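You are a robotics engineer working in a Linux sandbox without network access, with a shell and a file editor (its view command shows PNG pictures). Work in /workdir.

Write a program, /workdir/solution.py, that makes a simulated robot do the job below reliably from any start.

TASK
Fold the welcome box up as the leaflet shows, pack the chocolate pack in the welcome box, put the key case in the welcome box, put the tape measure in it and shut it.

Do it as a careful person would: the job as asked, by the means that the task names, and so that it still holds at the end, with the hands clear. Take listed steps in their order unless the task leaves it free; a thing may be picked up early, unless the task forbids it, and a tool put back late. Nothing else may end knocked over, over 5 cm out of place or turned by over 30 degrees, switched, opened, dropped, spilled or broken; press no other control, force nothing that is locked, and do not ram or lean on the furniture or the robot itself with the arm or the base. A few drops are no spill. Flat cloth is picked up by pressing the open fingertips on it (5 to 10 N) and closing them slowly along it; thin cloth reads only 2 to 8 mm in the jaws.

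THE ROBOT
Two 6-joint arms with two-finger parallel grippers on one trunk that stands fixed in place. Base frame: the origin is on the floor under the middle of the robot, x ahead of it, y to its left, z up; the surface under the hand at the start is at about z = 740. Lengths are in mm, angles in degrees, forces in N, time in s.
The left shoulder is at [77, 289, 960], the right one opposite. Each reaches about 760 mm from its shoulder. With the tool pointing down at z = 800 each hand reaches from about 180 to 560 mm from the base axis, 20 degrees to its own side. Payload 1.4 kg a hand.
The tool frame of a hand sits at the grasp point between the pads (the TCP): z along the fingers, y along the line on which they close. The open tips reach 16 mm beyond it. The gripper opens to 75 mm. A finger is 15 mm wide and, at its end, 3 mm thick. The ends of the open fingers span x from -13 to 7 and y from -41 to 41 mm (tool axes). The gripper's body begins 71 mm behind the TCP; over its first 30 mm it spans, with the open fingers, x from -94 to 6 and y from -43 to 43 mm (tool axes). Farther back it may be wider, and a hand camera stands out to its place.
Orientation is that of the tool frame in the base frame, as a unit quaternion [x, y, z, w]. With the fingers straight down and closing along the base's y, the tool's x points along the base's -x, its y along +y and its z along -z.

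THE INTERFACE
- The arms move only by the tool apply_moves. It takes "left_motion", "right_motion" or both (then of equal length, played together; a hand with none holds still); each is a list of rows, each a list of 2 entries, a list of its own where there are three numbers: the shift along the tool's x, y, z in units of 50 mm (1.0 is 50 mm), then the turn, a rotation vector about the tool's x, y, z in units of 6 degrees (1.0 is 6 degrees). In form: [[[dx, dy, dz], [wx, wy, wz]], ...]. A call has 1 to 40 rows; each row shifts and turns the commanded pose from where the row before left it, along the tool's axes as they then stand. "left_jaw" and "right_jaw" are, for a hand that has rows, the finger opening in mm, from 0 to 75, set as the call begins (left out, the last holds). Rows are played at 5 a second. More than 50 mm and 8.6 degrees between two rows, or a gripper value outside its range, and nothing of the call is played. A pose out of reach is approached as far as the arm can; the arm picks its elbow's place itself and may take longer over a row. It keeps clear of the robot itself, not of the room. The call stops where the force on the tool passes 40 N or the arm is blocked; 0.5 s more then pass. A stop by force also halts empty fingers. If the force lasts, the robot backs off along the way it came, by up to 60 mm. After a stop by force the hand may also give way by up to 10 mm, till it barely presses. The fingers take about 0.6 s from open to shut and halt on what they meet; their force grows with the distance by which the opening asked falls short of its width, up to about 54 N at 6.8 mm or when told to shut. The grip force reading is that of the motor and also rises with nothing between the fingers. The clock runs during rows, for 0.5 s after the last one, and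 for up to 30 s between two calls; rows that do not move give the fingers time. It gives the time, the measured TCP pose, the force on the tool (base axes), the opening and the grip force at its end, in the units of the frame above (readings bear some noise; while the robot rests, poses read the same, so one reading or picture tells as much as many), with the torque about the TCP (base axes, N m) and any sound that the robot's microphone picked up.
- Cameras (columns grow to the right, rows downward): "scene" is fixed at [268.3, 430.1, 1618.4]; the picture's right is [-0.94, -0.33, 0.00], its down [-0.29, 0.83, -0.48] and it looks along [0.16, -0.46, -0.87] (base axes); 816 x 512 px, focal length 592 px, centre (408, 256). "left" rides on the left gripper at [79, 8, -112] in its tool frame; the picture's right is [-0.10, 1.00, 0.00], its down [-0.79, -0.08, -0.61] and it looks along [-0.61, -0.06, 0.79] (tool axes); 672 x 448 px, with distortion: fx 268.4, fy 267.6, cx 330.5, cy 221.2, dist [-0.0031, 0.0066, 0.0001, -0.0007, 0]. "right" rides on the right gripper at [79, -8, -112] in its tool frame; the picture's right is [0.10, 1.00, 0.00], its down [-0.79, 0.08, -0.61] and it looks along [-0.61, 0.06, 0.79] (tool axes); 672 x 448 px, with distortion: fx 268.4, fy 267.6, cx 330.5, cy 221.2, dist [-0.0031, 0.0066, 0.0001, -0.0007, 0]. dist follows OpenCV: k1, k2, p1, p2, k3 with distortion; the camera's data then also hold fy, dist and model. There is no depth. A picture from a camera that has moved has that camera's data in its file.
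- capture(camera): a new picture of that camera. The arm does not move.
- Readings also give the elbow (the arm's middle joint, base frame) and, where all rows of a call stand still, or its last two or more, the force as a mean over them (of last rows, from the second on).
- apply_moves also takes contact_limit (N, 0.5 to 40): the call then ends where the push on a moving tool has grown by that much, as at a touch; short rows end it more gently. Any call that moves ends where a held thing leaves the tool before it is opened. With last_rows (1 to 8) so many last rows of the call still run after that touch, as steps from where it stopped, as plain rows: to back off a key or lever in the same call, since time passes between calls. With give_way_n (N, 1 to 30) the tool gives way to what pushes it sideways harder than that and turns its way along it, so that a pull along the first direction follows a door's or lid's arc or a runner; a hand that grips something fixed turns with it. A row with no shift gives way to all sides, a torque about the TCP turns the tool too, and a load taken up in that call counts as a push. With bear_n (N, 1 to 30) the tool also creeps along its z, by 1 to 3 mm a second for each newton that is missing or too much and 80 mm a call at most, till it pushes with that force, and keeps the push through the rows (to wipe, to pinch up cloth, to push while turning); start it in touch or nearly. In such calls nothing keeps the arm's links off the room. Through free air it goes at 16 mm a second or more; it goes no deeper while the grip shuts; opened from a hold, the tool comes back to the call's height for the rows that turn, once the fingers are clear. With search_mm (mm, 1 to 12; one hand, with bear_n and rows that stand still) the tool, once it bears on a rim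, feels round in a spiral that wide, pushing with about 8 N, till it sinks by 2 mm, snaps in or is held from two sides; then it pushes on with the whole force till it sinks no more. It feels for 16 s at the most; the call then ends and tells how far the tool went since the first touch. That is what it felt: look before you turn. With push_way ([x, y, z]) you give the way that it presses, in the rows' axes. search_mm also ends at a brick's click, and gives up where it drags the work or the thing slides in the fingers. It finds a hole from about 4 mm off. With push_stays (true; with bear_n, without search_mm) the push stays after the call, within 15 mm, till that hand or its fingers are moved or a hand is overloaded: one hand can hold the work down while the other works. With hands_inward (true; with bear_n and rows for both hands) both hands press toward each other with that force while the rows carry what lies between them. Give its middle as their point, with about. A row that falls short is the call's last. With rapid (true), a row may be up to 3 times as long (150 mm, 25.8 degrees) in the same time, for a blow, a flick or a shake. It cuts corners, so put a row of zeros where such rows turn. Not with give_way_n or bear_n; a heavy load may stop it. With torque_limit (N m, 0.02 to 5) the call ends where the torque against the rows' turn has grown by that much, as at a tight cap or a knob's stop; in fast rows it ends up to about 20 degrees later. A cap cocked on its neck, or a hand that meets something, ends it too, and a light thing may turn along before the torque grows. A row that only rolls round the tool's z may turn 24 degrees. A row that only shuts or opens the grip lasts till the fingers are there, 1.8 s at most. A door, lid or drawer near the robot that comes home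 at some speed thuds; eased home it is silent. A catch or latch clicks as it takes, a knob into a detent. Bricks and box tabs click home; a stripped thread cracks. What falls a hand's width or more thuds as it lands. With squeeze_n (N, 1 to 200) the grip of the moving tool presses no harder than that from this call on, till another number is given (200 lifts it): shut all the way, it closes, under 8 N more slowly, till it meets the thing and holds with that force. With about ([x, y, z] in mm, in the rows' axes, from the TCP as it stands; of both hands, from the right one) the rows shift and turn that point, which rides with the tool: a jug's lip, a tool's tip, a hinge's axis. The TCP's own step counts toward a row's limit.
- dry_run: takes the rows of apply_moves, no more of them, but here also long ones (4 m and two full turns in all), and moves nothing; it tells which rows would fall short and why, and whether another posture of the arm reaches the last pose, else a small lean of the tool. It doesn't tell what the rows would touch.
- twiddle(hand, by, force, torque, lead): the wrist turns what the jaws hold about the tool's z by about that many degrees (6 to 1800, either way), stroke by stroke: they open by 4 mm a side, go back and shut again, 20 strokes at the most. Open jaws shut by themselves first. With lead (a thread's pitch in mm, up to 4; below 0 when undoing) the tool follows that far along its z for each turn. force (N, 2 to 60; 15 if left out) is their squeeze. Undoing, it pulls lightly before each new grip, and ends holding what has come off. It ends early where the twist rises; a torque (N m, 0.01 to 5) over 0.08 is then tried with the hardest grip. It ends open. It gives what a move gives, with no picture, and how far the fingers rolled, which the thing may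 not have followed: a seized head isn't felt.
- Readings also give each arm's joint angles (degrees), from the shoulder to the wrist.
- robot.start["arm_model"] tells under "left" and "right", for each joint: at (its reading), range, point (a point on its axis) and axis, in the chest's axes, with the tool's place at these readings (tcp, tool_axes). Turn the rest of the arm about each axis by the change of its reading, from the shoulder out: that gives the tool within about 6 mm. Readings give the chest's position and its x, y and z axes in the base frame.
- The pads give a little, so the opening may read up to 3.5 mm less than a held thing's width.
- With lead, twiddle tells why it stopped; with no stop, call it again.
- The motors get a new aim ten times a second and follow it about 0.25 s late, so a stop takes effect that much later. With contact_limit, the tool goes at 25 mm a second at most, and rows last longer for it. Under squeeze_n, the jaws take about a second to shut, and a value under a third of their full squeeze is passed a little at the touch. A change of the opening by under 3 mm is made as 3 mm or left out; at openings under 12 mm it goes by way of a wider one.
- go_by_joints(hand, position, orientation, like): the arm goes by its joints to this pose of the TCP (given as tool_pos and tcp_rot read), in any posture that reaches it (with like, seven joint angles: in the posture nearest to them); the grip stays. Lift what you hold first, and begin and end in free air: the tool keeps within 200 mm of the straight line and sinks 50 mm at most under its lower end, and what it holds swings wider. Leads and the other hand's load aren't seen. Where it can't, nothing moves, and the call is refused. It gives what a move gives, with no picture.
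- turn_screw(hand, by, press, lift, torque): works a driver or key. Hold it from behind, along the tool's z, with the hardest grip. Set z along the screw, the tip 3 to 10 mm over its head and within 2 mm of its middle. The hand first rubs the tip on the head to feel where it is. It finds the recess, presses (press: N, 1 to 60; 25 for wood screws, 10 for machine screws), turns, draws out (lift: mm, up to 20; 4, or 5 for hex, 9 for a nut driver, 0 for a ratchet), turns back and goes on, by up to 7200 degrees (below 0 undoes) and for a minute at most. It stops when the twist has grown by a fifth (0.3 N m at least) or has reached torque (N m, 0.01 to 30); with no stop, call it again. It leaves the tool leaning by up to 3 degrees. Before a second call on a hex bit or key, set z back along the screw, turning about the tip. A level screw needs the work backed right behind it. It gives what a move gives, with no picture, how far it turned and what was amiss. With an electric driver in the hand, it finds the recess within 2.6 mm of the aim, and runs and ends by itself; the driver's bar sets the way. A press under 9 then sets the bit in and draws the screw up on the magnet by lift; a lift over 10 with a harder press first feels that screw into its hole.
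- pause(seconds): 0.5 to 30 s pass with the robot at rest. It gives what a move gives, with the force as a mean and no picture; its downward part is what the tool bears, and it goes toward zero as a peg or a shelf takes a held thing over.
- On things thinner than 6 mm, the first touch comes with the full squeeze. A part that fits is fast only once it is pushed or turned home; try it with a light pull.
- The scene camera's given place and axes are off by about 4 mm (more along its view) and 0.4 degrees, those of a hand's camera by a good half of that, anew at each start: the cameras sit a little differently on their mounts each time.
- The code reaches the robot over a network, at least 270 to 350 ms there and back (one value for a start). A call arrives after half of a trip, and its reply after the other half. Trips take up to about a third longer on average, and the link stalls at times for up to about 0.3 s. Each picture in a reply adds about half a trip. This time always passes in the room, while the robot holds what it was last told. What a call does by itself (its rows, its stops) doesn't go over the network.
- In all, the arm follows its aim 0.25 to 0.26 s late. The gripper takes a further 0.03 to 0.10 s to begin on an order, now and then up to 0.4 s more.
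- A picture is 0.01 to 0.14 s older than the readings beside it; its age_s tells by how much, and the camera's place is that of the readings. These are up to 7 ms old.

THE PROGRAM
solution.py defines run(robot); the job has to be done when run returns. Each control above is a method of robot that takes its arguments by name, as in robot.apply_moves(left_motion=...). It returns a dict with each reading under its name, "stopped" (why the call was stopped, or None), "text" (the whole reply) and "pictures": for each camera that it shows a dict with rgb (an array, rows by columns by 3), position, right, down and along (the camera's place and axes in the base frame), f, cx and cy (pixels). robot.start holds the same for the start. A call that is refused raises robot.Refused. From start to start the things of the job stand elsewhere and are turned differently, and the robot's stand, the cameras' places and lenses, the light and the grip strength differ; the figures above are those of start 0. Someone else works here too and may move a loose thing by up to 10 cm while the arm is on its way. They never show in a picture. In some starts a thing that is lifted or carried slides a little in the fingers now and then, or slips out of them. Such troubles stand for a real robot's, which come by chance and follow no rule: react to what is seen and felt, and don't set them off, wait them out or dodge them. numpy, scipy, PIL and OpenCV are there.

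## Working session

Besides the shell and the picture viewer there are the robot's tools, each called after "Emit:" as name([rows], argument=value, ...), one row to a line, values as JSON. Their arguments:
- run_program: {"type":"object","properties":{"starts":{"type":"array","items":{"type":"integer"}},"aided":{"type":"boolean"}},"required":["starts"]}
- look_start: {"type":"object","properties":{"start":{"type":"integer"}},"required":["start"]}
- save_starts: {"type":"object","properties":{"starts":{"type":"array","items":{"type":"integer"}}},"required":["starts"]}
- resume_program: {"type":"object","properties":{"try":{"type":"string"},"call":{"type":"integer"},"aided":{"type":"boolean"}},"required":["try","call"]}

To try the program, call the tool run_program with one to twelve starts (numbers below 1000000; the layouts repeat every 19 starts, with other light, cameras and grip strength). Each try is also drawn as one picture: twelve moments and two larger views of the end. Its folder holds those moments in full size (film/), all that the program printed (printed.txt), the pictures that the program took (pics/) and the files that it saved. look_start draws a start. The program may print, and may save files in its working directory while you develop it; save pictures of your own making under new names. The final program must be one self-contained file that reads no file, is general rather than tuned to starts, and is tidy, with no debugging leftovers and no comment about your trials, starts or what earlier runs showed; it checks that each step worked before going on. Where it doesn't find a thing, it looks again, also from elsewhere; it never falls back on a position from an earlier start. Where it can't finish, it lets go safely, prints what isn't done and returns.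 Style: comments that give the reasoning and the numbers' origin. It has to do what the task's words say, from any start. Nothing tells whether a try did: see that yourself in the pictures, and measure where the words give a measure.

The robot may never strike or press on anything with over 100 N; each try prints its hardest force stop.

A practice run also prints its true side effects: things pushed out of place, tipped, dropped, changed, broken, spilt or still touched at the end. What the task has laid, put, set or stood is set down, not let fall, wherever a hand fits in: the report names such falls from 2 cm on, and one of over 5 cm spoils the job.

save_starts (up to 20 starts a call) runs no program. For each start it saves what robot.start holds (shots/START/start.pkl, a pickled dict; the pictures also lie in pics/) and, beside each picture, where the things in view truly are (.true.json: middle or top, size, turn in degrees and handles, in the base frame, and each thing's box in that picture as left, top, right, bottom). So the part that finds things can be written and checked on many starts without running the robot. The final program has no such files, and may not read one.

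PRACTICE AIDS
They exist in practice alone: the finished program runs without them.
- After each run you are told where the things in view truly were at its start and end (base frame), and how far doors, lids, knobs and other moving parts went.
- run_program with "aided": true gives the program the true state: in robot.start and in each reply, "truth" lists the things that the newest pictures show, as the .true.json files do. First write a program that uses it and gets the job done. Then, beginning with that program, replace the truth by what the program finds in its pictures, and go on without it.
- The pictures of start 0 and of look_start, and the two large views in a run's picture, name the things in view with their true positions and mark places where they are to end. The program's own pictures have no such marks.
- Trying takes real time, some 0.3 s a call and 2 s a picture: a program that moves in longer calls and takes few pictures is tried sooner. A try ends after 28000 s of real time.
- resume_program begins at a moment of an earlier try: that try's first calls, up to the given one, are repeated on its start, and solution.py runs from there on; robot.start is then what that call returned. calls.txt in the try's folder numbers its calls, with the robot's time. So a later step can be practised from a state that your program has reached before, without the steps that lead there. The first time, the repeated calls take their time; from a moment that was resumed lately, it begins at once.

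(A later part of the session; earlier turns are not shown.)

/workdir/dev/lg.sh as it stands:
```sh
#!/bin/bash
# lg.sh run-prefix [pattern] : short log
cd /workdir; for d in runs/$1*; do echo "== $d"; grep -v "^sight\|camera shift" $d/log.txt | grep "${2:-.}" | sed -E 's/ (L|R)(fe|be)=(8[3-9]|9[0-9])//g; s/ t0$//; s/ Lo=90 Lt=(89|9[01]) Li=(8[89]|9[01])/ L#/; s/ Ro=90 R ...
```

Emit:
run_program(starts=[2,3,5,8,9,10,12,13], aided=true)

```text
start 2: the program ran to its end; ended at 1016 s after 454 calls; force stops 1, the hardest at 40 N; side effects: none; picture: runs/090_start2/film.png
truly, at the start (base frame, mm): welcome box middle [370.0, 42.0, 741.0], turned -98.0 degrees; chocolate pack middle [313.0, -299.0, 748.0], turned 97.0 degrees; welcome box inside top [373.0, 42.0, 743.0], turned -98.0 degrees; key case middle [379.0, 376.0, 748.0], turned -167.0 degrees; tape measure middle [575.0, 325.0, 748.0], turned -155.0 degrees; welcome box left wall top middle [394.0, 216.0, 741.0], turned to 0.0 degrees (shut 90.0, open 0.0); welcome box left inner wall middle [399.0, 253.0, 741.0], turned to 0.0 degrees (shut 90.0, open 0.0); welcome box left outer wall middle [389.0, 179.0, 741.0], turned to -0.0 degrees (shut 90.0, open 0.0); welcome box left front ear middle [296.0, 180.0, 741.0], turned to -0.0 degrees (shut 90.0, open 0.0); welcome box left back ear middle [478.0, 155.0, 741.0], turned to 0.0 degrees (shut 90.0, open 0.0); welcome box right front ear middle [261.0, -70.0, 741.0], turned to -0.0 degrees (shut 90.0, open 0.0); welcome box right outer wall middle [350.0, -95.0, 741.0], turned to -0.0 degrees (shut 90.0, open 0.0); welcome box right wall top middle [345.0, -132.0, 741.0], turned to 0.0 degrees (shut 90.0, open 0.0); welcome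 box right inner wall middle [340.0, -169.0, 741.0], turned to 0.0 degrees (shut 90.0, open 0.0); welcome box front wall middle [277.0, 55.0, 741.0], turned to 0.0 degrees (shut 90.0, open 0.0); welcome box left lid wing middle [570.0, 133.0, 741.0], turned to 0.0 degrees (shut 90.0, open 0.0)
truly, at the end (base frame, mm): welcome box middle [411.0, 13.0, 741.0], turned -92.0 degrees; welcome box right wall top middle [407.0, -87.0, 810.0], turned to 91.2 degrees (shut 90.0, open 0.0); welcome box left wall top middle [415.0, 113.0, 811.0], turned to 90.0 degrees (shut 90.0, open 0.0); welcome box right outer wall middle [407.0, -90.0, 776.0], turned to 89.6 degrees (shut 90.0, open 0.0); welcome box left outer wall middle [415.0, 117.0, 776.0], turned to 89.6 degrees (shut 90.0, open 0.0); welcome box right lid wing middle [409.0, -77.0, 783.0], turned to 94.9 degrees (shut 90.0, open 0.0); welcome box right inner wall middle [407.0, -83.0, 776.0], turned to 88.2 degrees (shut 90.0, open 0.0); welcome box left inner wall middle [414.0, 110.0, 777.0], turned to 89.4 degrees (shut 90.0, open 0.0); welcome box lid middle [411.0, 13.0, 808.0], turned to 91.2 degrees (shut 90.0, open 0.0); welcome box front wall middle [352.0, 15.0, 776.0], turned to 89.3 degrees (shut 90.0, open 0.0); welcome box back wall middle [469.0, 11.0, 776.0], turned to 91.1 degrees (shut 90.0, open 0.0)
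truly, parts that move: welcome box left wall top turns from 90 (shut) to 0 (open) degrees: 0 at the start, 0 to 96.2 on the way, 90 at the end; welcome box left inner wall turns from 90 (shut) to 0 (open) degrees: 0 at the start, -5.4 to 110.4 on the way, 89.4 at the end; welcome box left outer wall turns from 90 (shut) to 0 (open) degrees: -0 at the start, -0 to 90.4 on the way, 89.6 at the end; welcome box left front ear turns from 90 (shut) to 0 (open) degrees: -0 at the start, -18.9 to 154.1 on the way, 89.5 at the end; welcome box left back ear turns from 90 (shut) to 0 (open) degrees: 0 at the start, -24.4 to 143.8 on the way, 89.5 at the end; welcome box right front ear turns from 90 (shut) to 0 (open) degrees: -0 at the start, -18.9 to 152.4 on the way, 89.5 at the end; welcome box right outer wall turns from 90 (shut) to 0 (open) degrees: -0 at the start, -0 to 90.4 on the way, 89.6 at the end; welcome box right wall top turns from 90 (shut) to 0 (open) degrees: 0 at the start, 0 to 99.7 on the way, 91.2 at the end
turning the blank: stopped in row 3 (right hand): the force on the tool passed its limit at 40 N (the readings are from after the stop); the commanded pose is now the measured one; looking again

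start 3: the program ran to its end; ended at 520 s after 240 calls; force stops 0; side effects: none; picture: runs/090_start3/film.png
truly, at the start (base frame, mm): welcome box middle [471.0, -100.0, 741.0], turned -112.0 degrees; chocolate pack middle [559.0, -461.0, 748.0], turned 159.0 degrees; welcome box inside top [475.0, -101.0, 743.0], turned -112.0 degrees; key case middle [399.0, 314.0, 748.0], turned -151.0 degrees; tape measure middle [472.0, 198.0, 748.0], turned -135.0 degrees; welcome box right front ear middle [338.0, -182.0, 741.0], turned to -0.0 degrees (shut 90.0, open 0.0); welcome box right outer wall middle [418.0, -227.0, 741.0], turned to -0.0 degrees (shut 90.0, open 0.0); welcome box right wall top middle [404.0, -262.0, 741.0], turned to -0.0 degrees (shut 90.0, open 0.0); welcome box front wall middle [385.0, -64.0, 741.0], turned to 0.0 degrees (shut 90.0, open 0.0); welcome box right inner wall middle [390.0, -297.0, 741.0], turned to -0.0 degrees (shut 90.0, open 0.0); welcome box right back ear middle [508.0, -252.0, 741.0], turned to -0.0 degrees (shut 90.0, open 0.0); welcome box back wall middle [558.0, -136.0, 741.0], turned to -0.0 degrees (shut 90.0, open 0.0); welcome box left front ear middle [434.0, 52.0, 741.0], turned to -0.0 degrees (shut 90.0, open 0.0); welcome box left outer wall middle [524.0, 28.0, 741.0], turned to -0.0 degrees (shut 90.0, open 0.0); welcome box right lid wing middle [598.0, -279.0, 741.0], turned to 0.0 degrees (shut 90.0, open 0.0); welcome box lid middle [642.0, -171.0, 741.0], turned to -0.0 degrees (shut 90.0, open 0.0)
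truly, at the end (base frame, mm): welcome box middle [436.0, 4.0, 741.0], turned -89.0 degrees; chocolate pack middle [559.0, -461.0, 748.0], turned 159.0 degrees; welcome box inside top [440.0, 4.0, 743.0], turned -89.0 degrees; key case middle [402.0, 380.0, 748.0], turned 163.0 degrees; tape measure middle [472.0, 459.0, 748.0], turned 170.0 degrees; welcome box left lid wing middle [529.0, 123.0, 863.0], turned to 0.0 degrees (shut 90.0, open 0.0); welcome box right front ear middle [373.0, -123.0, 774.0], turned to -5.7 degrees (shut 90.0, open 0.0); welcome box right lid wing middle [533.0, -112.0, 863.0], turned to -0.0 degrees (shut 90.0, open 0.0); welcome box left front ear middle [369.0, 129.0, 774.0], turned to -5.7 degrees (shut 90.0, open 0.0); welcome box left inner wall middle [433.0, 217.0, 742.0], turned to 0.0 degrees (shut 90.0, open 0.0); welcome box right inner wall middle [440.0, -209.0, 742.0], turned to 0.0 degrees (shut 90.0, open 0.0); welcome box left wall top middle [434.0, 180.0, 742.0], turned to 0.1 degrees (shut 90.0, open 0.0); welcome box right wall top middle [439.0, -172.0, 742.0], turned to 0.0 degrees (shut 90.0, open 0.0); welcome box left outer wall middle [434.0, 142.0, 742.0], turned to 0.2 degrees (shut 90.0, open 0.0); welcome box right outer wall middle [438.0, -134.0, 742.0], turned to 0.0 degrees (shut 90.0, open 0.0); welcome box left back ear middle [505.0, 131.0, 773.0], turned to -8.3 degrees (shut 90.0, open 0.0)
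truly, parts that move: welcome box right front ear turns from 90 (shut) to 0 (open) degrees: -0 at the start, -17.2 to 0.1 on the way, -5.7 at the end; welcome box right outer wall turns from 90 (shut) to 0 (open) degrees: -0 at the start, -0.3 to 0.4 on the way, 0 at the end; welcome box right wall top turns from 90 (shut) to 0 (open) degrees: -0 at the start, -0 to 0.1 on the way, 0 at the end; welcome box front wall turns from 90 (shut) to 0 (open) degrees: 0 at the start, 0 to 142.7 on the way, 83.1 at the end; welcome box right inner wall turns from 90 (shut) to 0 (open) degrees: -0 at the start, -0 to -0 on the way, 0 at the end; welcome box right back ear turns from 90 (shut) to 0 (open) degrees: -0 at the start, -24.5 to 0.2 on the way, -9.2 at the end; welcome box back wall turns from 90 (shut) to 0 (open) degrees: -0 at the start, -0 to 145.4 on the way, 75.5 at the end; welcome box left front ear turns from 90 (shut) to 0 (open) degrees: -0 at the start, -17.2 to -0 on the way, -5.7 at the end
moving the key case aside: stopped in row 8 (left hand): the held thing left the tool; the commanded pose is now the measured one; looking again
folding the left ears in: the left hand cannot reach [533. 203. 783.] (joints [-3. 79. 35. 73. 41. -5.]); looking again
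folding the left ears in: the left hand cannot reach [534. 202. 783.] (joints [-3. 80. 35. 73. 41. -5.]); looking again
folding the left ears in: the left hand cannot reach [534. 203. 783.] (joints [-3. 80. 34. 73. 41. -5.]); looking again
folding the left ears in: the left hand cannot reach [534. 202. 783.] (joints [-3. 79. 35. 73. 41. -5.]); looking again
gave up folding the left ears in

start 5: the program ran to its end; ended at 955 s after 435 calls; force stops 0; side effects: none; picture: runs/090_start5/film.png
truly, at the start (base frame, mm): welcome box middle [352.0, 148.0, 741.0], turned -116.0 degrees; chocolate pack middle [512.0, -251.0, 748.0], turned 112.0 degrees; welcome box inside top [355.0, 147.0, 743.0], turned -116.0 degrees; key case middle [371.0, 472.0, 748.0], turned -120.0 degrees; tape measure middle [569.0, 359.0, 748.0], turned 15.0 degrees; welcome box right wall top middle [274.0, -10.0, 741.0], turned to 0.0 degrees (shut 90.0, open 0.0); welcome box right inner wall middle [258.0, -43.0, 741.0], turned to 0.0 degrees (shut 90.0, open 0.0); welcome box right outer wall middle [291.0, 24.0, 741.0], turned to -0.0 degrees (shut 90.0, open 0.0); welcome box right back ear middle [379.0, -6.0, 741.0], turned to 0.0 degrees (shut 90.0, open 0.0); welcome box right front ear middle [213.0, 76.0, 741.0], turned to -0.0 degrees (shut 90.0, open 0.0); welcome box right lid wing middle [467.0, -39.0, 741.0], turned to 0.0 degrees (shut 90.0, open 0.0); welcome box back wall middle [436.0, 107.0, 741.0], turned to -0.0 degrees (shut 90.0, open 0.0); welcome box front wall middle [268.0, 189.0, 741.0], turned to 0.0 degrees (shut 90.0, open 0.0); welcome box lid middle [518.0, 67.0, 741.0], turned to -0.0 degrees (shut 90.0, open 0.0);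 welcome box left outer wall middle [413.0, 272.0, 741.0], turned to -0.0 degrees (shut 90.0, open 0.0); welcome box left back ear middle [490.0, 221.0, 741.0], turned to 0.0 degrees (shut 90.0, open 0.0)
truly, at the end (base frame, mm): welcome box middle [420.0, -1.0, 741.0], turned -93.0 degrees; welcome box right wall top middle [415.0, -101.0, 810.0], turned to 91.6 degrees (shut 90.0, open 0.0); welcome box left wall top middle [425.0, 99.0, 811.0], turned to 89.1 degrees (shut 90.0, open 0.0); welcome box right outer wall middle [415.0, -104.0, 776.0], turned to 89.6 degrees (shut 90.0, open 0.0); welcome box left outer wall middle [425.0, 102.0, 776.0], turned to 89.6 degrees (shut 90.0, open 0.0); welcome box right lid wing middle [417.0, -91.0, 783.0], turned to 95.2 degrees (shut 90.0, open 0.0); welcome box right inner wall middle [416.0, -97.0, 776.0], turned to 87.8 degrees (shut 90.0, open 0.0); welcome box left inner wall middle [424.0, 95.0, 777.0], turned to 90.3 degrees (shut 90.0, open 0.0); welcome box lid middle [420.0, -1.0, 808.0], turned to 91.2 degrees (shut 90.0, open 0.0); welcome box front wall middle [361.0, 2.0, 776.0], turned to 89.3 degrees (shut 90.0, open 0.0); welcome box back wall middle [478.0, -4.0, 776.0], turned to 91.1 degrees (shut 90.0, open 0.0)
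truly, parts that move: welcome box right wall top turns from 90 (shut) to 0 (open) degrees: 0 at the start, 0 to 99.6 on the way, 91.6 at the end; welcome box right inner wall turns from 90 (shut) to 0 (open) degrees: 0 at the start, -7.5 to 99.2 on the way, 87.8 at the end; welcome box right outer wall turns from 90 (shut) to 0 (open) degrees: -0 at the start, -0 to 90.4 on the way, 89.6 at the end; welcome box right back ear turns from 90 (shut) to 0 (open) degrees: 0 at the start, -21.3 to 147.2 on the way, 89.5 at the end; welcome box right front ear turns from 90 (shut) to 0 (open) degrees: -0 at the start, -25.2 to 149.6 on the way, 89.5 at the end; welcome box right lid wing turns from 90 (shut) to 0 (open) degrees: 0 at the start, 0 to 159.4 on the way, 95.2 at the end; welcome box back wall turns from 90 (shut) to 0 (open) degrees: -0 at the start, -0 to 144.2 on the way, 91.1 at the end; welcome box front wall turns from 90 (shut) to 0 (open) degrees: 0 at the start, 0 to 145.6 on the way, 89.3 at the end

start 8: the program ran to its end; ended at 1043 s after 462 calls; force stops 1, the hardest at 40 N; side effects: none; picture: runs/090_start8/film.png
truly, at the start (base frame, mm): welcome box middle [350.0, -25.0, 741.0], turned -85.0 degrees; chocolate pack middle [347.0, -386.0, 748.0], turned 97.0 degrees; welcome box inside top [354.0, -24.0, 743.0], turned -85.0 degrees; key case middle [245.0, 184.0, 748.0], turned 92.0 degrees; tape measure middle [275.0, 328.0, 748.0], turned 81.0 degrees; welcome box right front ear middle [270.0, -159.0, 741.0], turned to -0.0 degrees (shut 90.0, open 0.0); welcome box right outer wall middle [363.0, -162.0, 741.0], turned to -0.0 degrees (shut 90.0, open 0.0); welcome box right wall top middle [366.0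, -200.0, 741.0], turned to 0.0 degrees (shut 90.0, open 0.0); welcome box front wall middle [257.0, -34.0, 741.0], turned to 0.0 degrees (shut 90.0, open 0.0); welcome box right inner wall middle [370.0, -237.0, 741.0], turned to 0.0 degrees (shut 90.0, open 0.0); welcome box right back ear middle [453.0, -142.0, 741.0], turned to 0.0 degrees (shut 90.0, open 0.0); welcome box left wall top middle [333.0, 150.0, 741.0], turned to 0.0 degrees (shut 90.0, open 0.0); welcome box left outer wall middle [337.0, 113.0, 741.0], turned to -0.0 degrees (shut 90.0, open 0.0); welcome box left inner wall middle [329.0, 187.0, 741.0], turned to 0.0 degrees (shut 90.0, open 0.0); welcome box left front ear middle [246.0, 92.0, 741.0], turned to -0.0 degrees (shut 90.0, open 0.0); welcome box back wall middle [443.0, -16.0, 741.0], turned to -0.0 degrees (shut 90.0, open 0.0)
truly, at the end (base frame, mm): welcome box middle [417.0, 13.0, 741.0], turned -95.0 degrees; welcome box right wall top middle [409.0, -87.0, 810.0], turned to 90.7 degrees (shut 90.0, open 0.0); welcome box left wall top middle [426.0, 113.0, 811.0], turned to 90.2 degrees (shut 90.0, open 0.0); welcome box right outer wall middle [409.0, -91.0, 776.0], turned to 89.6 degrees (shut 90.0, open 0.0); welcome box right lid wing middle [411.0, -77.0, 783.0], turned to 94.1 degrees (shut 90.0, open 0.0); welcome box right inner wall middle [410.0, -83.0, 776.0], turned to 88.8 degrees (shut 90.0, open 0.0); welcome box left outer wall middle [426.0, 116.0, 776.0], turned to 89.6 degrees (shut 90.0, open 0.0); welcome box left inner wall middle [425.0, 109.0, 777.0], turned to 89.2 degrees (shut 90.0, open 0.0); welcome box lid middle [418.0, 13.0, 808.0], turned to 91.2 degrees (shut 90.0, open 0.0); welcome box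 front wall middle [358.0, 17.0, 776.0], turned to 89.3 degrees (shut 90.0, open 0.0); welcome box tuck flap middle [361.0, 17.0, 775.0], turned to 88.4 degrees (shut 90.0, open 0.0); welcome box back wall middle [476.0, 8.0, 776.0], turned to 91.1 degrees (shut 90.0, open 0.0)
truly, parts that move: welcome box right front ear turns from 90 (shut) to 0 (open) degrees: -0 at the start, -21.8 to 151.2 on the way, 89.5 at the end; welcome box right outer wall turns from 90 (shut) to 0 (open) degrees: -0 at the start, -0 to 90.4 on the way, 89.6 at the end; welcome box right wall top turns from 90 (shut) to 0 (open) degrees: 0 at the start, 0 to 99.6 on the way, 90.7 at the end; welcome box front wall turns from 90 (shut) to 0 (open) degrees: 0 at the start, 0 to 144.4 on the way, 89.3 at the end; welcome box right inner wall turns from 90 (shut) to 0 (open) degrees: 0 at the start, -7.5 to 105 on the way, 88.8 at the end; welcome box right back ear turns from 90 (shut) to 0 (open) degrees: 0 at the start, -25.9 to 144.3 on the way, 89.5 at the end; welcome box left wall top turns from 90 (shut) to 0 (open) degrees: 0 at the start, 0 to 95.7 on the way, 90.2 at the end; welcome box left outer wall turns from 90 (shut) to 0 (open) degrees: -0 at the start, -0 to 90.4 on the way, 89.6 at the end
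packing the key case: stopped in row 2 (left hand): the held thing left the tool; the commanded pose is now the measured one; looking again

start 9: the program ran to its end; ended at 983 s after 455 calls; force stops 0; side effects: none; picture: runs/090_start9/film.png
truly, at the start (base frame, mm): welcome box middle [336.0, 64.0, 741.0], turned -83.0 degrees; chocolate pack middle [487.0, -270.0, 748.0], turned -62.0 degrees; welcome box inside top [340.0, 64.0, 743.0], turned -83.0 degrees; key case middle [304.0, 372.0, 748.0], turned 146.0 degrees; tape measure middle [524.0, 379.0, 748.0], turned -13.0 degrees; welcome box right front ear middle [261.0, -73.0, 741.0], turned to -0.0 degrees (shut 90.0, open 0.0); welcome box right outer wall middle [353.0, -73.0, 741.0], turned to -0.0 degrees (shut 90.0, open 0.0); welcome box front wall middle [243.0, 52.0, 741.0], turned to -0.0 degrees (shut 90.0, open 0.0); welcome box right wall top middle [358.0, -111.0, 741.0], turned to 0.0 degrees (shut 90.0, open 0.0); welcome box left inner wall middle [309.0, 275.0, 741.0], turned to 0.0 degrees (shut 90.0, open 0.0); welcome box right inner wall middle [363.0, -148.0, 741.0], turned to 0.0 degrees (shut 90.0, open 0.0); welcome box left wall top middle [313.0, 238.0, 741.0], turned to 0.0 degrees (shut 90.0, open 0.0); welcome box right back ear middle [443.0, -50.0, 741.0], turned to 0.0 degrees (shut 90.0, open 0.0); welcome box left outer wall middle [318.0, 201.0, 741.0], turned to -0.0 degrees (shut 90.0, open 0.0); welcome box back wall middle [429.0, 76.0, 741.0], turned to -0.0 degrees (shut 90.0, open 0.0); welcome box left back ear middle [411.0, 201.0, 741.0], turned to 0.0 degrees (shut 90.0, open 0.0)
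truly, at the end (base frame, mm): welcome box middle [412.0, 11.0, 741.0], turned -94.0 degrees; welcome box right wall top middle [406.0, -89.0, 811.0], turned to 90.2 degrees (shut 90.0, open 0.0); welcome box left wall top middle [418.0, 111.0, 811.0], turned to 90.3 degrees (shut 90.0, open 0.0); welcome box right outer wall middle [406.0, -92.0, 776.0], turned to 89.6 degrees (shut 90.0, open 0.0); welcome box right lid wing middle [408.0, -79.0, 783.0], turned to 94.0 degrees (shut 90.0, open 0.0); welcome box right inner wall middle [406.0, -85.0, 777.0], turned to 89.2 degrees (shut 90.0, open 0.0); welcome box left outer wall middle [419.0, 115.0, 776.0], turned to 89.6 degrees (shut 90.0, open 0.0); welcome box left inner wall middle [418.0, 107.0, 776.0], turned to 89.1 degrees (shut 90.0, open 0.0); welcome box lid middle [412.0, 11.0, 808.0], turned to 91.2 degrees (shut 90.0, open 0.0); welcome box front wall middle [353.0, 15.0, 776.0], turned to 89.3 degrees (shut 90.0, open 0.0); welcome box tuck flap middle [356.0, 15.0, 775.0], turned to 88.4 degrees (shut 90.0, open 0.0); welcome box back wall middle [470.0, 8.0, 776.0], turned to 91.1 degrees (shut 90.0, open 0.0)
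truly, parts that move: welcome box right front ear turns from 90 (shut) to 0 (open) degrees: -0 at the start, -16.1 to 150.7 on the way, 89.5 at the end; welcome box right outer wall turns from 90 (shut) to 0 (open) degrees: -0 at the start, -0 to 90.4 on the way, 89.6 at the end; welcome box front wall turns from 90 (shut) to 0 (open) degrees: -0 at the start, -0 to 142.4 on the way, 89.3 at the end; welcome box right wall top turns from 90 (shut) to 0 (open) degrees: 0 at the start, 0 to 99.7 on the way, 90.2 at the end; welcome box left inner wall turns from 90 (shut) to 0 (open) degrees: 0 at the start, -6.1 to 110.3 on the way, 89.1 at the end; welcome box right inner wall turns from 90 (shut) to 0 (open) degrees: 0 at the start, -6.8 to 109.4 on the way, 89.2 at the end; welcome box left wall top turns from 90 (shut) to 0 (open) degrees: 0 at the start, 0 to 97.3 on the way, 90.3 at the end; welcome box right back ear turns from 90 (shut) to 0 (open) degrees: 0 at the start, -24.5 to 143.1 on the way, 89.5 at the end

start 10: the program ran to its end; ended at 1013 s after 460 calls; force stops 1, the hardest at 40 N; side effects: none; picture: runs/090_start10/film.png
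truly, at the start (base frame, mm): welcome box middle [389.0, 30.0, 741.0], turned -75.0 degrees; chocolate pack middle [333.0, -318.0, 748.0], turned -169.0 degrees; welcome box inside top [392.0, 31.0, 743.0], turned -75.0 degrees; key case middle [438.0, 363.0, 748.0], turned 176.0 degrees; tape measure middle [390.0, 494.0, 748.0], turned 154.0 degrees; welcome box front wall middle [299.0, 5.0, 741.0], turned to 0.0 degrees (shut 90.0, open 0.0); welcome box left inner wall middle [333.0, 235.0, 741.0], turned to 0.0 degrees (shut 90.0, open 0.0); welcome box right front ear middle [333.0, -116.0, 741.0], turned to -0.0 degrees (shut 90.0, open 0.0); welcome box left wall top middle [342.0, 200.0, 741.0], turned to 0.0 degrees (shut 90.0, open 0.0); welcome box left front ear middle [266.0, 128.0, 741.0], turned to -0.0 degrees (shut 90.0, open 0.0); welcome box left outer wall middle [352.0, 163.0, 741.0], turned to -0.0 degrees (shut 90.0, open 0.0); welcome box left back ear middle [444.0, 176.0, 741.0], turned to 0.0 degrees (shut 90.0, open 0.0); welcome box right outer wall middle [425.0, -103.0, 741.0], turned to -0.0 degrees (shut 90.0, open 0.0); welcome box right wall top middle [435.0, -140.0, 741.0], turned to 0.0 degrees (shut 90.0, open 0.0); welcome box left lid wing middle [537.0, 192.0, 741.0], turned to 0.0 degrees (shut 90.0, open 0.0); welcome box back wall middle [479.0, 54.0, 741.0], turned to -0.0 degrees (shut 90.0, open 0.0)
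truly, at the end (base frame, mm): welcome box left wall top middle [428.0, 103.0, 811.0], turned to 90.2 degrees (shut 90.0, open 0.0); welcome box right wall top middle [421.0, -97.0, 810.0], turned to 90.7 degrees (shut 90.0, open 0.0); welcome box left outer wall middle [428.0, 106.0, 776.0], turned to 89.6 degrees (shut 90.0, open 0.0); welcome box right outer wall middle [421.0, -101.0, 776.0], turned to 89.6 degrees (shut 90.0, open 0.0); welcome box left lid wing middle [429.0, 93.0, 783.0], turned to 93.8 degrees (shut 90.0, open 0.0); welcome box left inner wall middle [428.0, 99.0, 777.0], turned to 89.2 degrees (shut 90.0, open 0.0); welcome box right lid wing middle [422.0, -87.0, 783.0], turned to 94.2 degrees (shut 90.0, open 0.0); welcome box right inner wall middle [421.0, -94.0, 776.0], turned to 88.7 degrees (shut 90.0, open 0.0); welcome box lid middle [425.0, 3.0, 808.0], turned to 91.3 degrees (shut 90.0, open 0.0); welcome box front wall middle [365.0, 5.0, 776.0], turned to 89.3 degrees (shut 90.0, open 0.0); welcome box tuck flap middle [368.0, 5.0, 775.0], turned to 88.3 degrees (shut 90.0, open 0.0); welcome box back wall middle [483.0, 1.0, 776.0], turned to 91.0 degrees (shut 90.0, open 0.0)
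truly, parts that move: welcome box front wall turns from 90 (shut) to 0 (open) degrees: 0 at the start, 0 to 144.1 on the way, 89.3 at the end; welcome box left inner wall turns from 90 (shut) to 0 (open) degrees: 0 at the start, -5.9 to 107.7 on the way, 89.2 at the end; welcome box right front ear turns from 90 (shut) to 0 (open) degrees: -0 at the start, -21.1 to 152.3 on the way, 89.5 at the end; welcome box left wall top turns from 90 (shut) to 0 (open) degrees: 0 at the start, 0 to 92.2 on the way, 90.2 at the end; welcome box left front ear turns from 90 (shut) to 0 (open) degrees: -0 at the start, -21.1 to 152.9 on the way, 89.5 at the end; welcome box left outer wall turns from 90 (shut) to 0 (open) degrees: -0 at the start, -0 to 90.4 on the way, 89.6 at the end; welcome box left back ear turns from 90 (shut) to 0 (open) degrees: 0 at the start, -20.3 to 141.5 on the way, 89.5 at the end; welcome box right outer wall turns from 90 (shut) to 0 (open) degrees: -0 at the start, -0 to 90.4 on the way, 89.6 at the end
turning the blank: stopped in row 3 (right hand): the force on the tool passed its limit at 40 N (the readings are from after the stop); the commanded pose is now the measured one; looking again

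start 12: the program ran to its end; ended at 1171 s after 537 calls; force stops 0; side effects: none; picture: runs/090_start12/film.png
truly, at the start (base frame, mm): welcome box middle [400.0, -141.0, 741.0], turned -78.0 degrees; chocolate pack middle [462.0, -485.0, 748.0], turned -167.0 degrees; welcome box inside top [404.0, -140.0, 743.0], turned -78.0 degrees; key case middle [412.0, 188.0, 748.0], turned 145.0 degrees; tape measure middle [579.0, 219.0, 748.0], turned 158.0 degrees; welcome box front wall middle [309.0, -159.0, 741.0], turned to 0.0 degrees (shut 90.0, open 0.0); welcome box left front ear middle [284.0, -35.0, 741.0], turned to -0.0 degrees (shut 90.0, open 0.0); welcome box right front ear middle [335.0, -283.0, 741.0], turned to -0.0 degrees (shut 90.0, open 0.0); welcome box left outer wall middle [372.0, -5.0, 741.0], turned to -0.0 degrees (shut 90.0, open 0.0); welcome box right outer wall middle [428.0, -276.0, 741.0], turned to -0.0 degrees (shut 90.0, open 0.0); welcome box left wall top middle [365.0, 32.0, 741.0], turned to 0.0 degrees (shut 90.0, open 0.0); welcome box back wall middle [492.0, -122.0, 741.0], turned to -0.0 degrees (shut 90.0, open 0.0); welcome box right wall top middle [436.0, -313.0, 741.0], turned to 0.0 degrees (shut 90.0, open 0.0); welcome box left inner wall middle [357.0, 68.0, 741.0], turned to 0.0 degrees (shut 90.0, open 0.0); welcome box left back ear middle [465.0, 2.0, 741.0], turned to 0.0 degrees (shut 90.0, open 0.0); welcome box right back ear middle [516.0, -246.0, 741.0], turned to 0.0 degrees (shut 90.0, open 0.0)
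truly, at the end (base frame, mm): welcome box middle [393.0, 9.0, 741.0], turned -94.0 degrees; welcome box right wall top middle [385.0, -91.0, 810.0], turned to 91.0 degrees (shut 90.0, open 0.0); welcome box left wall top middle [401.0, 109.0, 811.0], turned to 90.2 degrees (shut 90.0, open 0.0); welcome box right outer wall middle [385.0, -94.0, 776.0], turned to 89.6 degrees (shut 90.0, open 0.0); welcome box right lid wing middle [387.0, -82.0, 782.0], turned to 91.6 degrees (shut 90.0, open 0.0); welcome box right inner wall middle [386.0, -87.0, 776.0], turned to 88.4 degrees (shut 90.0, open 0.0); welcome box left outer wall middle [401.0, 112.0, 776.0], turned to 89.6 degrees (shut 90.0, open 0.0); welcome box left inner wall middle [400.0, 105.0, 777.0], turned to 89.2 degrees (shut 90.0, open 0.0); welcome box lid middle [393.0, 9.0, 808.0], turned to 91.2 degrees (shut 90.0, open 0.0); welcome box front wall middle [334.0, 14.0, 776.0], turned to 89.3 degrees (shut 90.0, open 0.0); welcome box tuck flap middle [337.0, 14.0, 775.0], turned to 88.4 degrees (shut 90.0, open 0.0); welcome box back wall middle [451.0, 5.0, 776.0], turned to 91.1 degrees (shut 90.0, open 0.0)
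truly, parts that move: welcome box front wall turns from 90 (shut) to 0 (open) degrees: 0 at the start, 0 to 144.8 on the way, 89.3 at the end; welcome box left front ear turns from 90 (shut) to 0 (open) degrees: -0 at the start, -23 to 152.8 on the way, 89.5 at the end; welcome box right front ear turns from 90 (shut) to 0 (open) degrees: -0 at the start, -23 to 151.7 on the way, 89.5 at the end; welcome box left outer wall turns from 90 (shut) to 0 (open) degrees: -0 at the start, -2.5 to 90.4 on the way, 89.6 at the end; welcome box right outer wall turns from 90 (shut) to 0 (open) degrees: -0 at the start, -0 to 90.4 on the way, 89.6 at the end; welcome box left wall top turns from 90 (shut) to 0 (open) degrees: 0 at the start, 0 to 90.8 on the way, 90.2 at the end; welcome box back wall turns from 90 (shut) to 0 (open) degrees: -0 at the start, -0.2 to 145 on the way, 91.1 at the end; welcome box right wall top turns from 90 (shut) to 0 (open) degrees: 0 at the start, 0 to 99.6 on the way, 91 at the end

start 13: the program ran to its end; ended at 1180 s after 527 calls; force stops 2, the hardest at 40 N; side effects: none; picture: runs/090_start13/film.png
truly, at the start (base frame, mm): welcome box middle [375.0, -6.0, 741.0], turned -123.0 degrees; chocolate pack middle [323.0, -543.0, 748.0], turned -45.0 degrees; welcome box inside top [379.0, -8.0, 743.0], turned -123.0 degrees; key case middle [352.0, 263.0, 748.0], turned -52.0 degrees; tape measure middle [503.0, 276.0, 748.0], turned -90.0 degrees; welcome box right back ear middle [384.0, -162.0, 741.0], turned to 0.0 degrees (shut 90.0, open 0.0); welcome box right outer wall middle [300.0, -122.0, 741.0], turned to -0.0 degrees (shut 90.0, open 0.0); welcome box right wall top middle [280.0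, -154.0, 741.0], turned to 0.0 degrees (shut 90.0, open 0.0); welcome box right inner wall middle [259.0, -185.0, 741.0], turned to 0.0 degrees (shut 90.0, open 0.0); welcome box right lid wing middle [467.0, -206.0, 741.0], turned to 0.0 degrees (shut 90.0, open 0.0); welcome box back wall middle [454.0, -57.0, 741.0], turned to -0.0 degrees (shut 90.0, open 0.0); welcome box right front ear middle [229.0, -62.0, 741.0], turned to -0.0 degrees (shut 90.0, open 0.0); welcome box lid middle [531.0, -107.0, 741.0], turned to -0.0 degrees (shut 90.0, open 0.0); welcome box front wall middle [297.0, 45.0, 741.0], turned to 0.0 degrees (shut 90.0, open 0.0); welcome box tuck flap middle [605.0, -155.0, 741.0], turned to -0.0 degrees (shut 90.0, open 0.0); welcome box left back ear middle [522.0, 50.0, 741.0], turned to 0.0 degrees (shut 90.0, open 0.0)
truly, at the end (base frame, mm): welcome box middle [418.0, 2.0, 741.0], turned -95.0 degrees; welcome box right wall top middle [409.0, -98.0, 810.0], turned to 91.0 degrees (shut 90.0, open 0.0); welcome box left wall top middle [426.0, 102.0, 811.0], turned to 89.2 degrees (shut 90.0, open 0.0); welcome box right outer wall middle [409.0, -101.0, 776.0], turned to 89.6 degrees (shut 90.0, open 0.0); welcome box left outer wall middle [426.0, 105.0, 776.0], turned to 89.6 degrees (shut 90.0, open 0.0); welcome box right lid wing middle [411.0, -88.0, 782.0], turned to 93.0 degrees (shut 90.0, open 0.0); welcome box right inner wall middle [410.0, -94.0, 776.0], turned to 88.4 degrees (shut 90.0, open 0.0); welcome box left inner wall middle [426.0, 98.0, 777.0], turned to 90.2 degrees (shut 90.0, open 0.0); welcome box lid middle [418.0, 2.0, 808.0], turned to 91.2 degrees (shut 90.0, open 0.0); welcome box front wall middle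 [358.0, 7.0, 776.0], turned to 89.3 degrees (shut 90.0, open 0.0); welcome box tuck flap middle [361.0, 7.0, 775.0], turned to 88.4 degrees (shut 90.0, open 0.0); welcome box back wall middle [476.0, -3.0, 776.0], turned to 91.1 degrees (shut 90.0, open 0.0)
truly, parts that move: welcome box right back ear turns from 90 (shut) to 0 (open) degrees: 0 at the start, -21.8 to 136.1 on the way, 89.5 at the end; welcome box right outer wall turns from 90 (shut) to 0 (open) degrees: -0 at the start, -0 to 90.4 on the way, 89.6 at the end; welcome box right wall top turns from 90 (shut) to 0 (open) degrees: 0 at the start, 0 to 99.7 on the way, 91 at the end; welcome box right inner wall turns from 90 (shut) to 0 (open) degrees: 0 at the start, -6.6 to 107 on the way, 88.4 at the end; welcome box right lid wing turns from 90 (shut) to 0 (open) degrees: 0 at the start, 0 to 156.8 on the way, 93 at the end; welcome box back wall turns from 90 (shut) to 0 (open) degrees: -0 at the start, -0 to 144.4 on the way, 91.1 at the end; welcome box right front ear turns from 90 (shut) to 0 (open) degrees: -0 at the start, -23.2 to 149.7 on the way, 89.5 at the end; welcome box lid turns from 90 (shut) to 0 (open) degrees: -0 at the start, -37.4 to 91.2 on the way, 91.2 at the end
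packing the tape measure: the tape measure could not be reached; looking again
packing the tape measure: the tape measure could not be reached; looking again
packing the tape measure: the tape measure could not be reached; looking again
```

```bash
cd /workdir; dev/lg.sh 090 "STOP.*force\|SNAG\|GAVE\|Trace\|Error\|inside\|^flap\|^end" 170
```

```text
== runs/090_start10
   #77 STOP row 3 (right hand): the force on the tool passed its limit at 40 N [-0.1, 0.8, 1.1] [-1.0, 0.3, 0.5]
SNAG stopped in row 3 (right hand): the force on the tool passed its limit at 40 N
inside chocolate pack (array([ 2.2,  1.4, 13.1]), -0.6470184326171875) true (1,0,11) yaw -90 tilt 0
inside key case (array([ 0.2,  2.8, 26.3]), 0.4106121063232422) true (-1,1,27) yaw 90 tilt 0
inside tape measure (array([ 4.2,  2.3, 38.6]), -3.3219375610351562) true (2,-1,43) yaw -2 tilt 0
flap [     0.  -8490. -11470. -12302.] [ 0.  0. -6.]
end F=89 lid=91 L# Lw=94 R# Rw=94 box 424,3 y-2 t0 t 1012.5
== runs/090_start12
inside chocolate pack (array([ 2.7,  3. , 13.1]), 1.8465371131896973) true (2,1,11) yaw -88 tilt 0
inside key case (array([ 1.8,  2.5, 26. ]), -0.5018768310546875) true (1,0,27) yaw 89 tilt 0
inside tape measure (array([ 4.6,  2.8, 39.8]), -3.3269500732421875) true (2,-1,43) yaw -3 tilt 0
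flap [    0. -2272. -5212. -7424.] [-9.   3.  -1.5]
end lid=91 L# Lw=94 R# Rw=92 box 393,9 y-4 t0 t 1171.3
== runs/090_start13
   #246 STOP row 2 (right hand): the force on the tool passed its limit at 40 N [0.1, 0.2, 1.1] [-0.5, -0.7, -0.1]
   #312 STOP row 2 (left hand): the force on the tool passed its limit at 40 N [-0.9, -0.5, -0.2] [-1.1, -1.7, 1.2]
inside chocolate pack (array([ 2.1, 13.2, 14.8]), 0.03002568893134594) true (2,15,11) yaw 90 tilt 0
inside key case (array([ 3. , -1.7, 26.7]), 0.8850064873695374) true (3,-2,27) yaw -90 tilt 0
SNAG the tape measure could not be reached
inside tape measure (array([ 74.8, 252.9,  16. ]), -9.764579772949219) true (82,298,8) yaw -119 tilt 0
SNAG the tape measure could not be reached
inside tape measure (array([ 74.2, 253.9,  16. ]), -10.244438171386719) true (82,298,8) yaw -119 tilt 0
SNAG the tape measure could not be reached
inside tape measure (array([ 75.4, 253.7,  16. ]), -9.717964172363281) true (82,298,8) yaw -119 tilt 0
inside tape measure (array([ 4.9, -5.6, 39.3]), -1.212066650390625) true (3,-4,43) yaw 90 tilt 0
flap [     0.  -5868. -10528. -14104.] [ 0.  6. -6.]
end F=89 lid=91 tuck=88 L# Lw=95 R# Rw=93 box 418,2 y-5 t0 t 1179.8
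== runs/090_start2
   #62 STOP row 3 (right hand): the force on the tool passed its limit at 40 N [0.3, 0.4, 0.0] [0.1, 0.1, -0.5]
SNAG stopped in row 3 (right hand): the force on the tool passed its limit at 40 N
inside chocolate pack (array([ 2.7,  2.7, 13.7]), 0.08357476443052292) true (2,3,11) yaw 90 tilt 0
inside key case (array([-0.9, -2.9, 26.6]), 1.2926136255264282) true (-2,-3,27) yaw 92 tilt 0
inside tape measure (array([ 3.3, -0.2, 39.3]), 5.203786849975586) true (2,-3,43) yaw 96 tilt 0
flap [     0.  -6316. -10171. -12463.] [-6.  0. -9.]
end F=89 lid=91 tuck=88 L# R# Rw=95 box 411,13 y-2 t0 t 1016.4
== runs/090_start3
SNAG stopped in row 8 (left hand): the held thing left the tool
SNAG the left hand cannot reach [533. 203. 783.] (joints [-3. 79. 35. 73. 41. -5.])
SNAG the left hand cannot reach [534. 202. 783.] (joints [-3. 80. 35. 73. 41. -5.])
SNAG the left hand cannot reach [534. 203. 783.] (joints [-3. 80. 34. 73. 41. -5.])
SNAG the left hand cannot reach [534. 202. 783.] (joints [-3. 79. 35. 73. 41. -5.])
GAVE UP GiveUp('folding the left ears in')
end Lfe=-6 Lbe=-8 Rfe=-6 box 436,4 y1 t0 t 518.5
== runs/090_start5
inside chocolate pack (array([ 3.3, -2.7, 13.3]), 1.436353087425232) true (2,-3,11) yaw -89 tilt 0
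inside key case (array([ 3.3, -4.8, 27. ]), -0.102752685546875) true (2,-5,27) yaw 90 tilt 0
inside tape measure (array([ 6.9, -0.5, 40.1]), 1.3158514499664307) true (4,-2,43) yaw -88 tilt 0
flap [     0.  -5175.  -8397. -10031.] [ 0. -3. -6.]
end L# Lw=95 Ro=90 Rt=92 Ri=88 Rw=95 box 420,-1 y-3 t0 t 955.0
== runs/090_start8
   #297 STOP row 2 (left hand): the force on the tool passed its limit at 40 N [-0.4, 0.1, 1.2] [-0.6, 0.1, -0.7]
inside chocolate pack (array([ 2.5,  2.4, 14.2]), -0.1376190185546875) true (2,1,11) yaw -91 tilt 0
SNAG stopped in row 2 (left hand): the held thing left the tool
inside key case None true (-110,424,8) yaw 180 tilt 0
inside key case (array([ 1.2,  0.1, 28.6]), 0.3803531527519226) true (1,-1,27) yaw 90 tilt 0
inside tape measure (array([ 4. , -6.4, 44.6]), -10.481620788574219) true (3,-8,43) yaw -90 tilt 0
flap [    0. -5944. -8049. -9420.] [-6. -3. -6.]
end F=89 lid=91 tuck=88 L# Lw=94 R# Rw=94 box 417,13 y-5 t0 t 1043.2
== runs/090_start9
inside chocolate pack (array([ 0.3,  0.1, 14.4]), -0.1483612060546875) true (0,-2,11) yaw 90 tilt 0
inside key case (array([ 3.5, -0.3, 27.2]), -0.7155990600585938) true (4,-2,27) yaw 90 tilt 0
inside tape measure (array([ 5.1,  1.6, 40.8]), -2.4390716552734375) true (3,-2,43) yaw -92 tilt 0
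flap [     0.  -7658. -11883. -14955.] [ 0.  6. -6.]
end lid=91 L# Lw=94 R# Rw=94 box 412,11 y-4 t0 t 982.6
```

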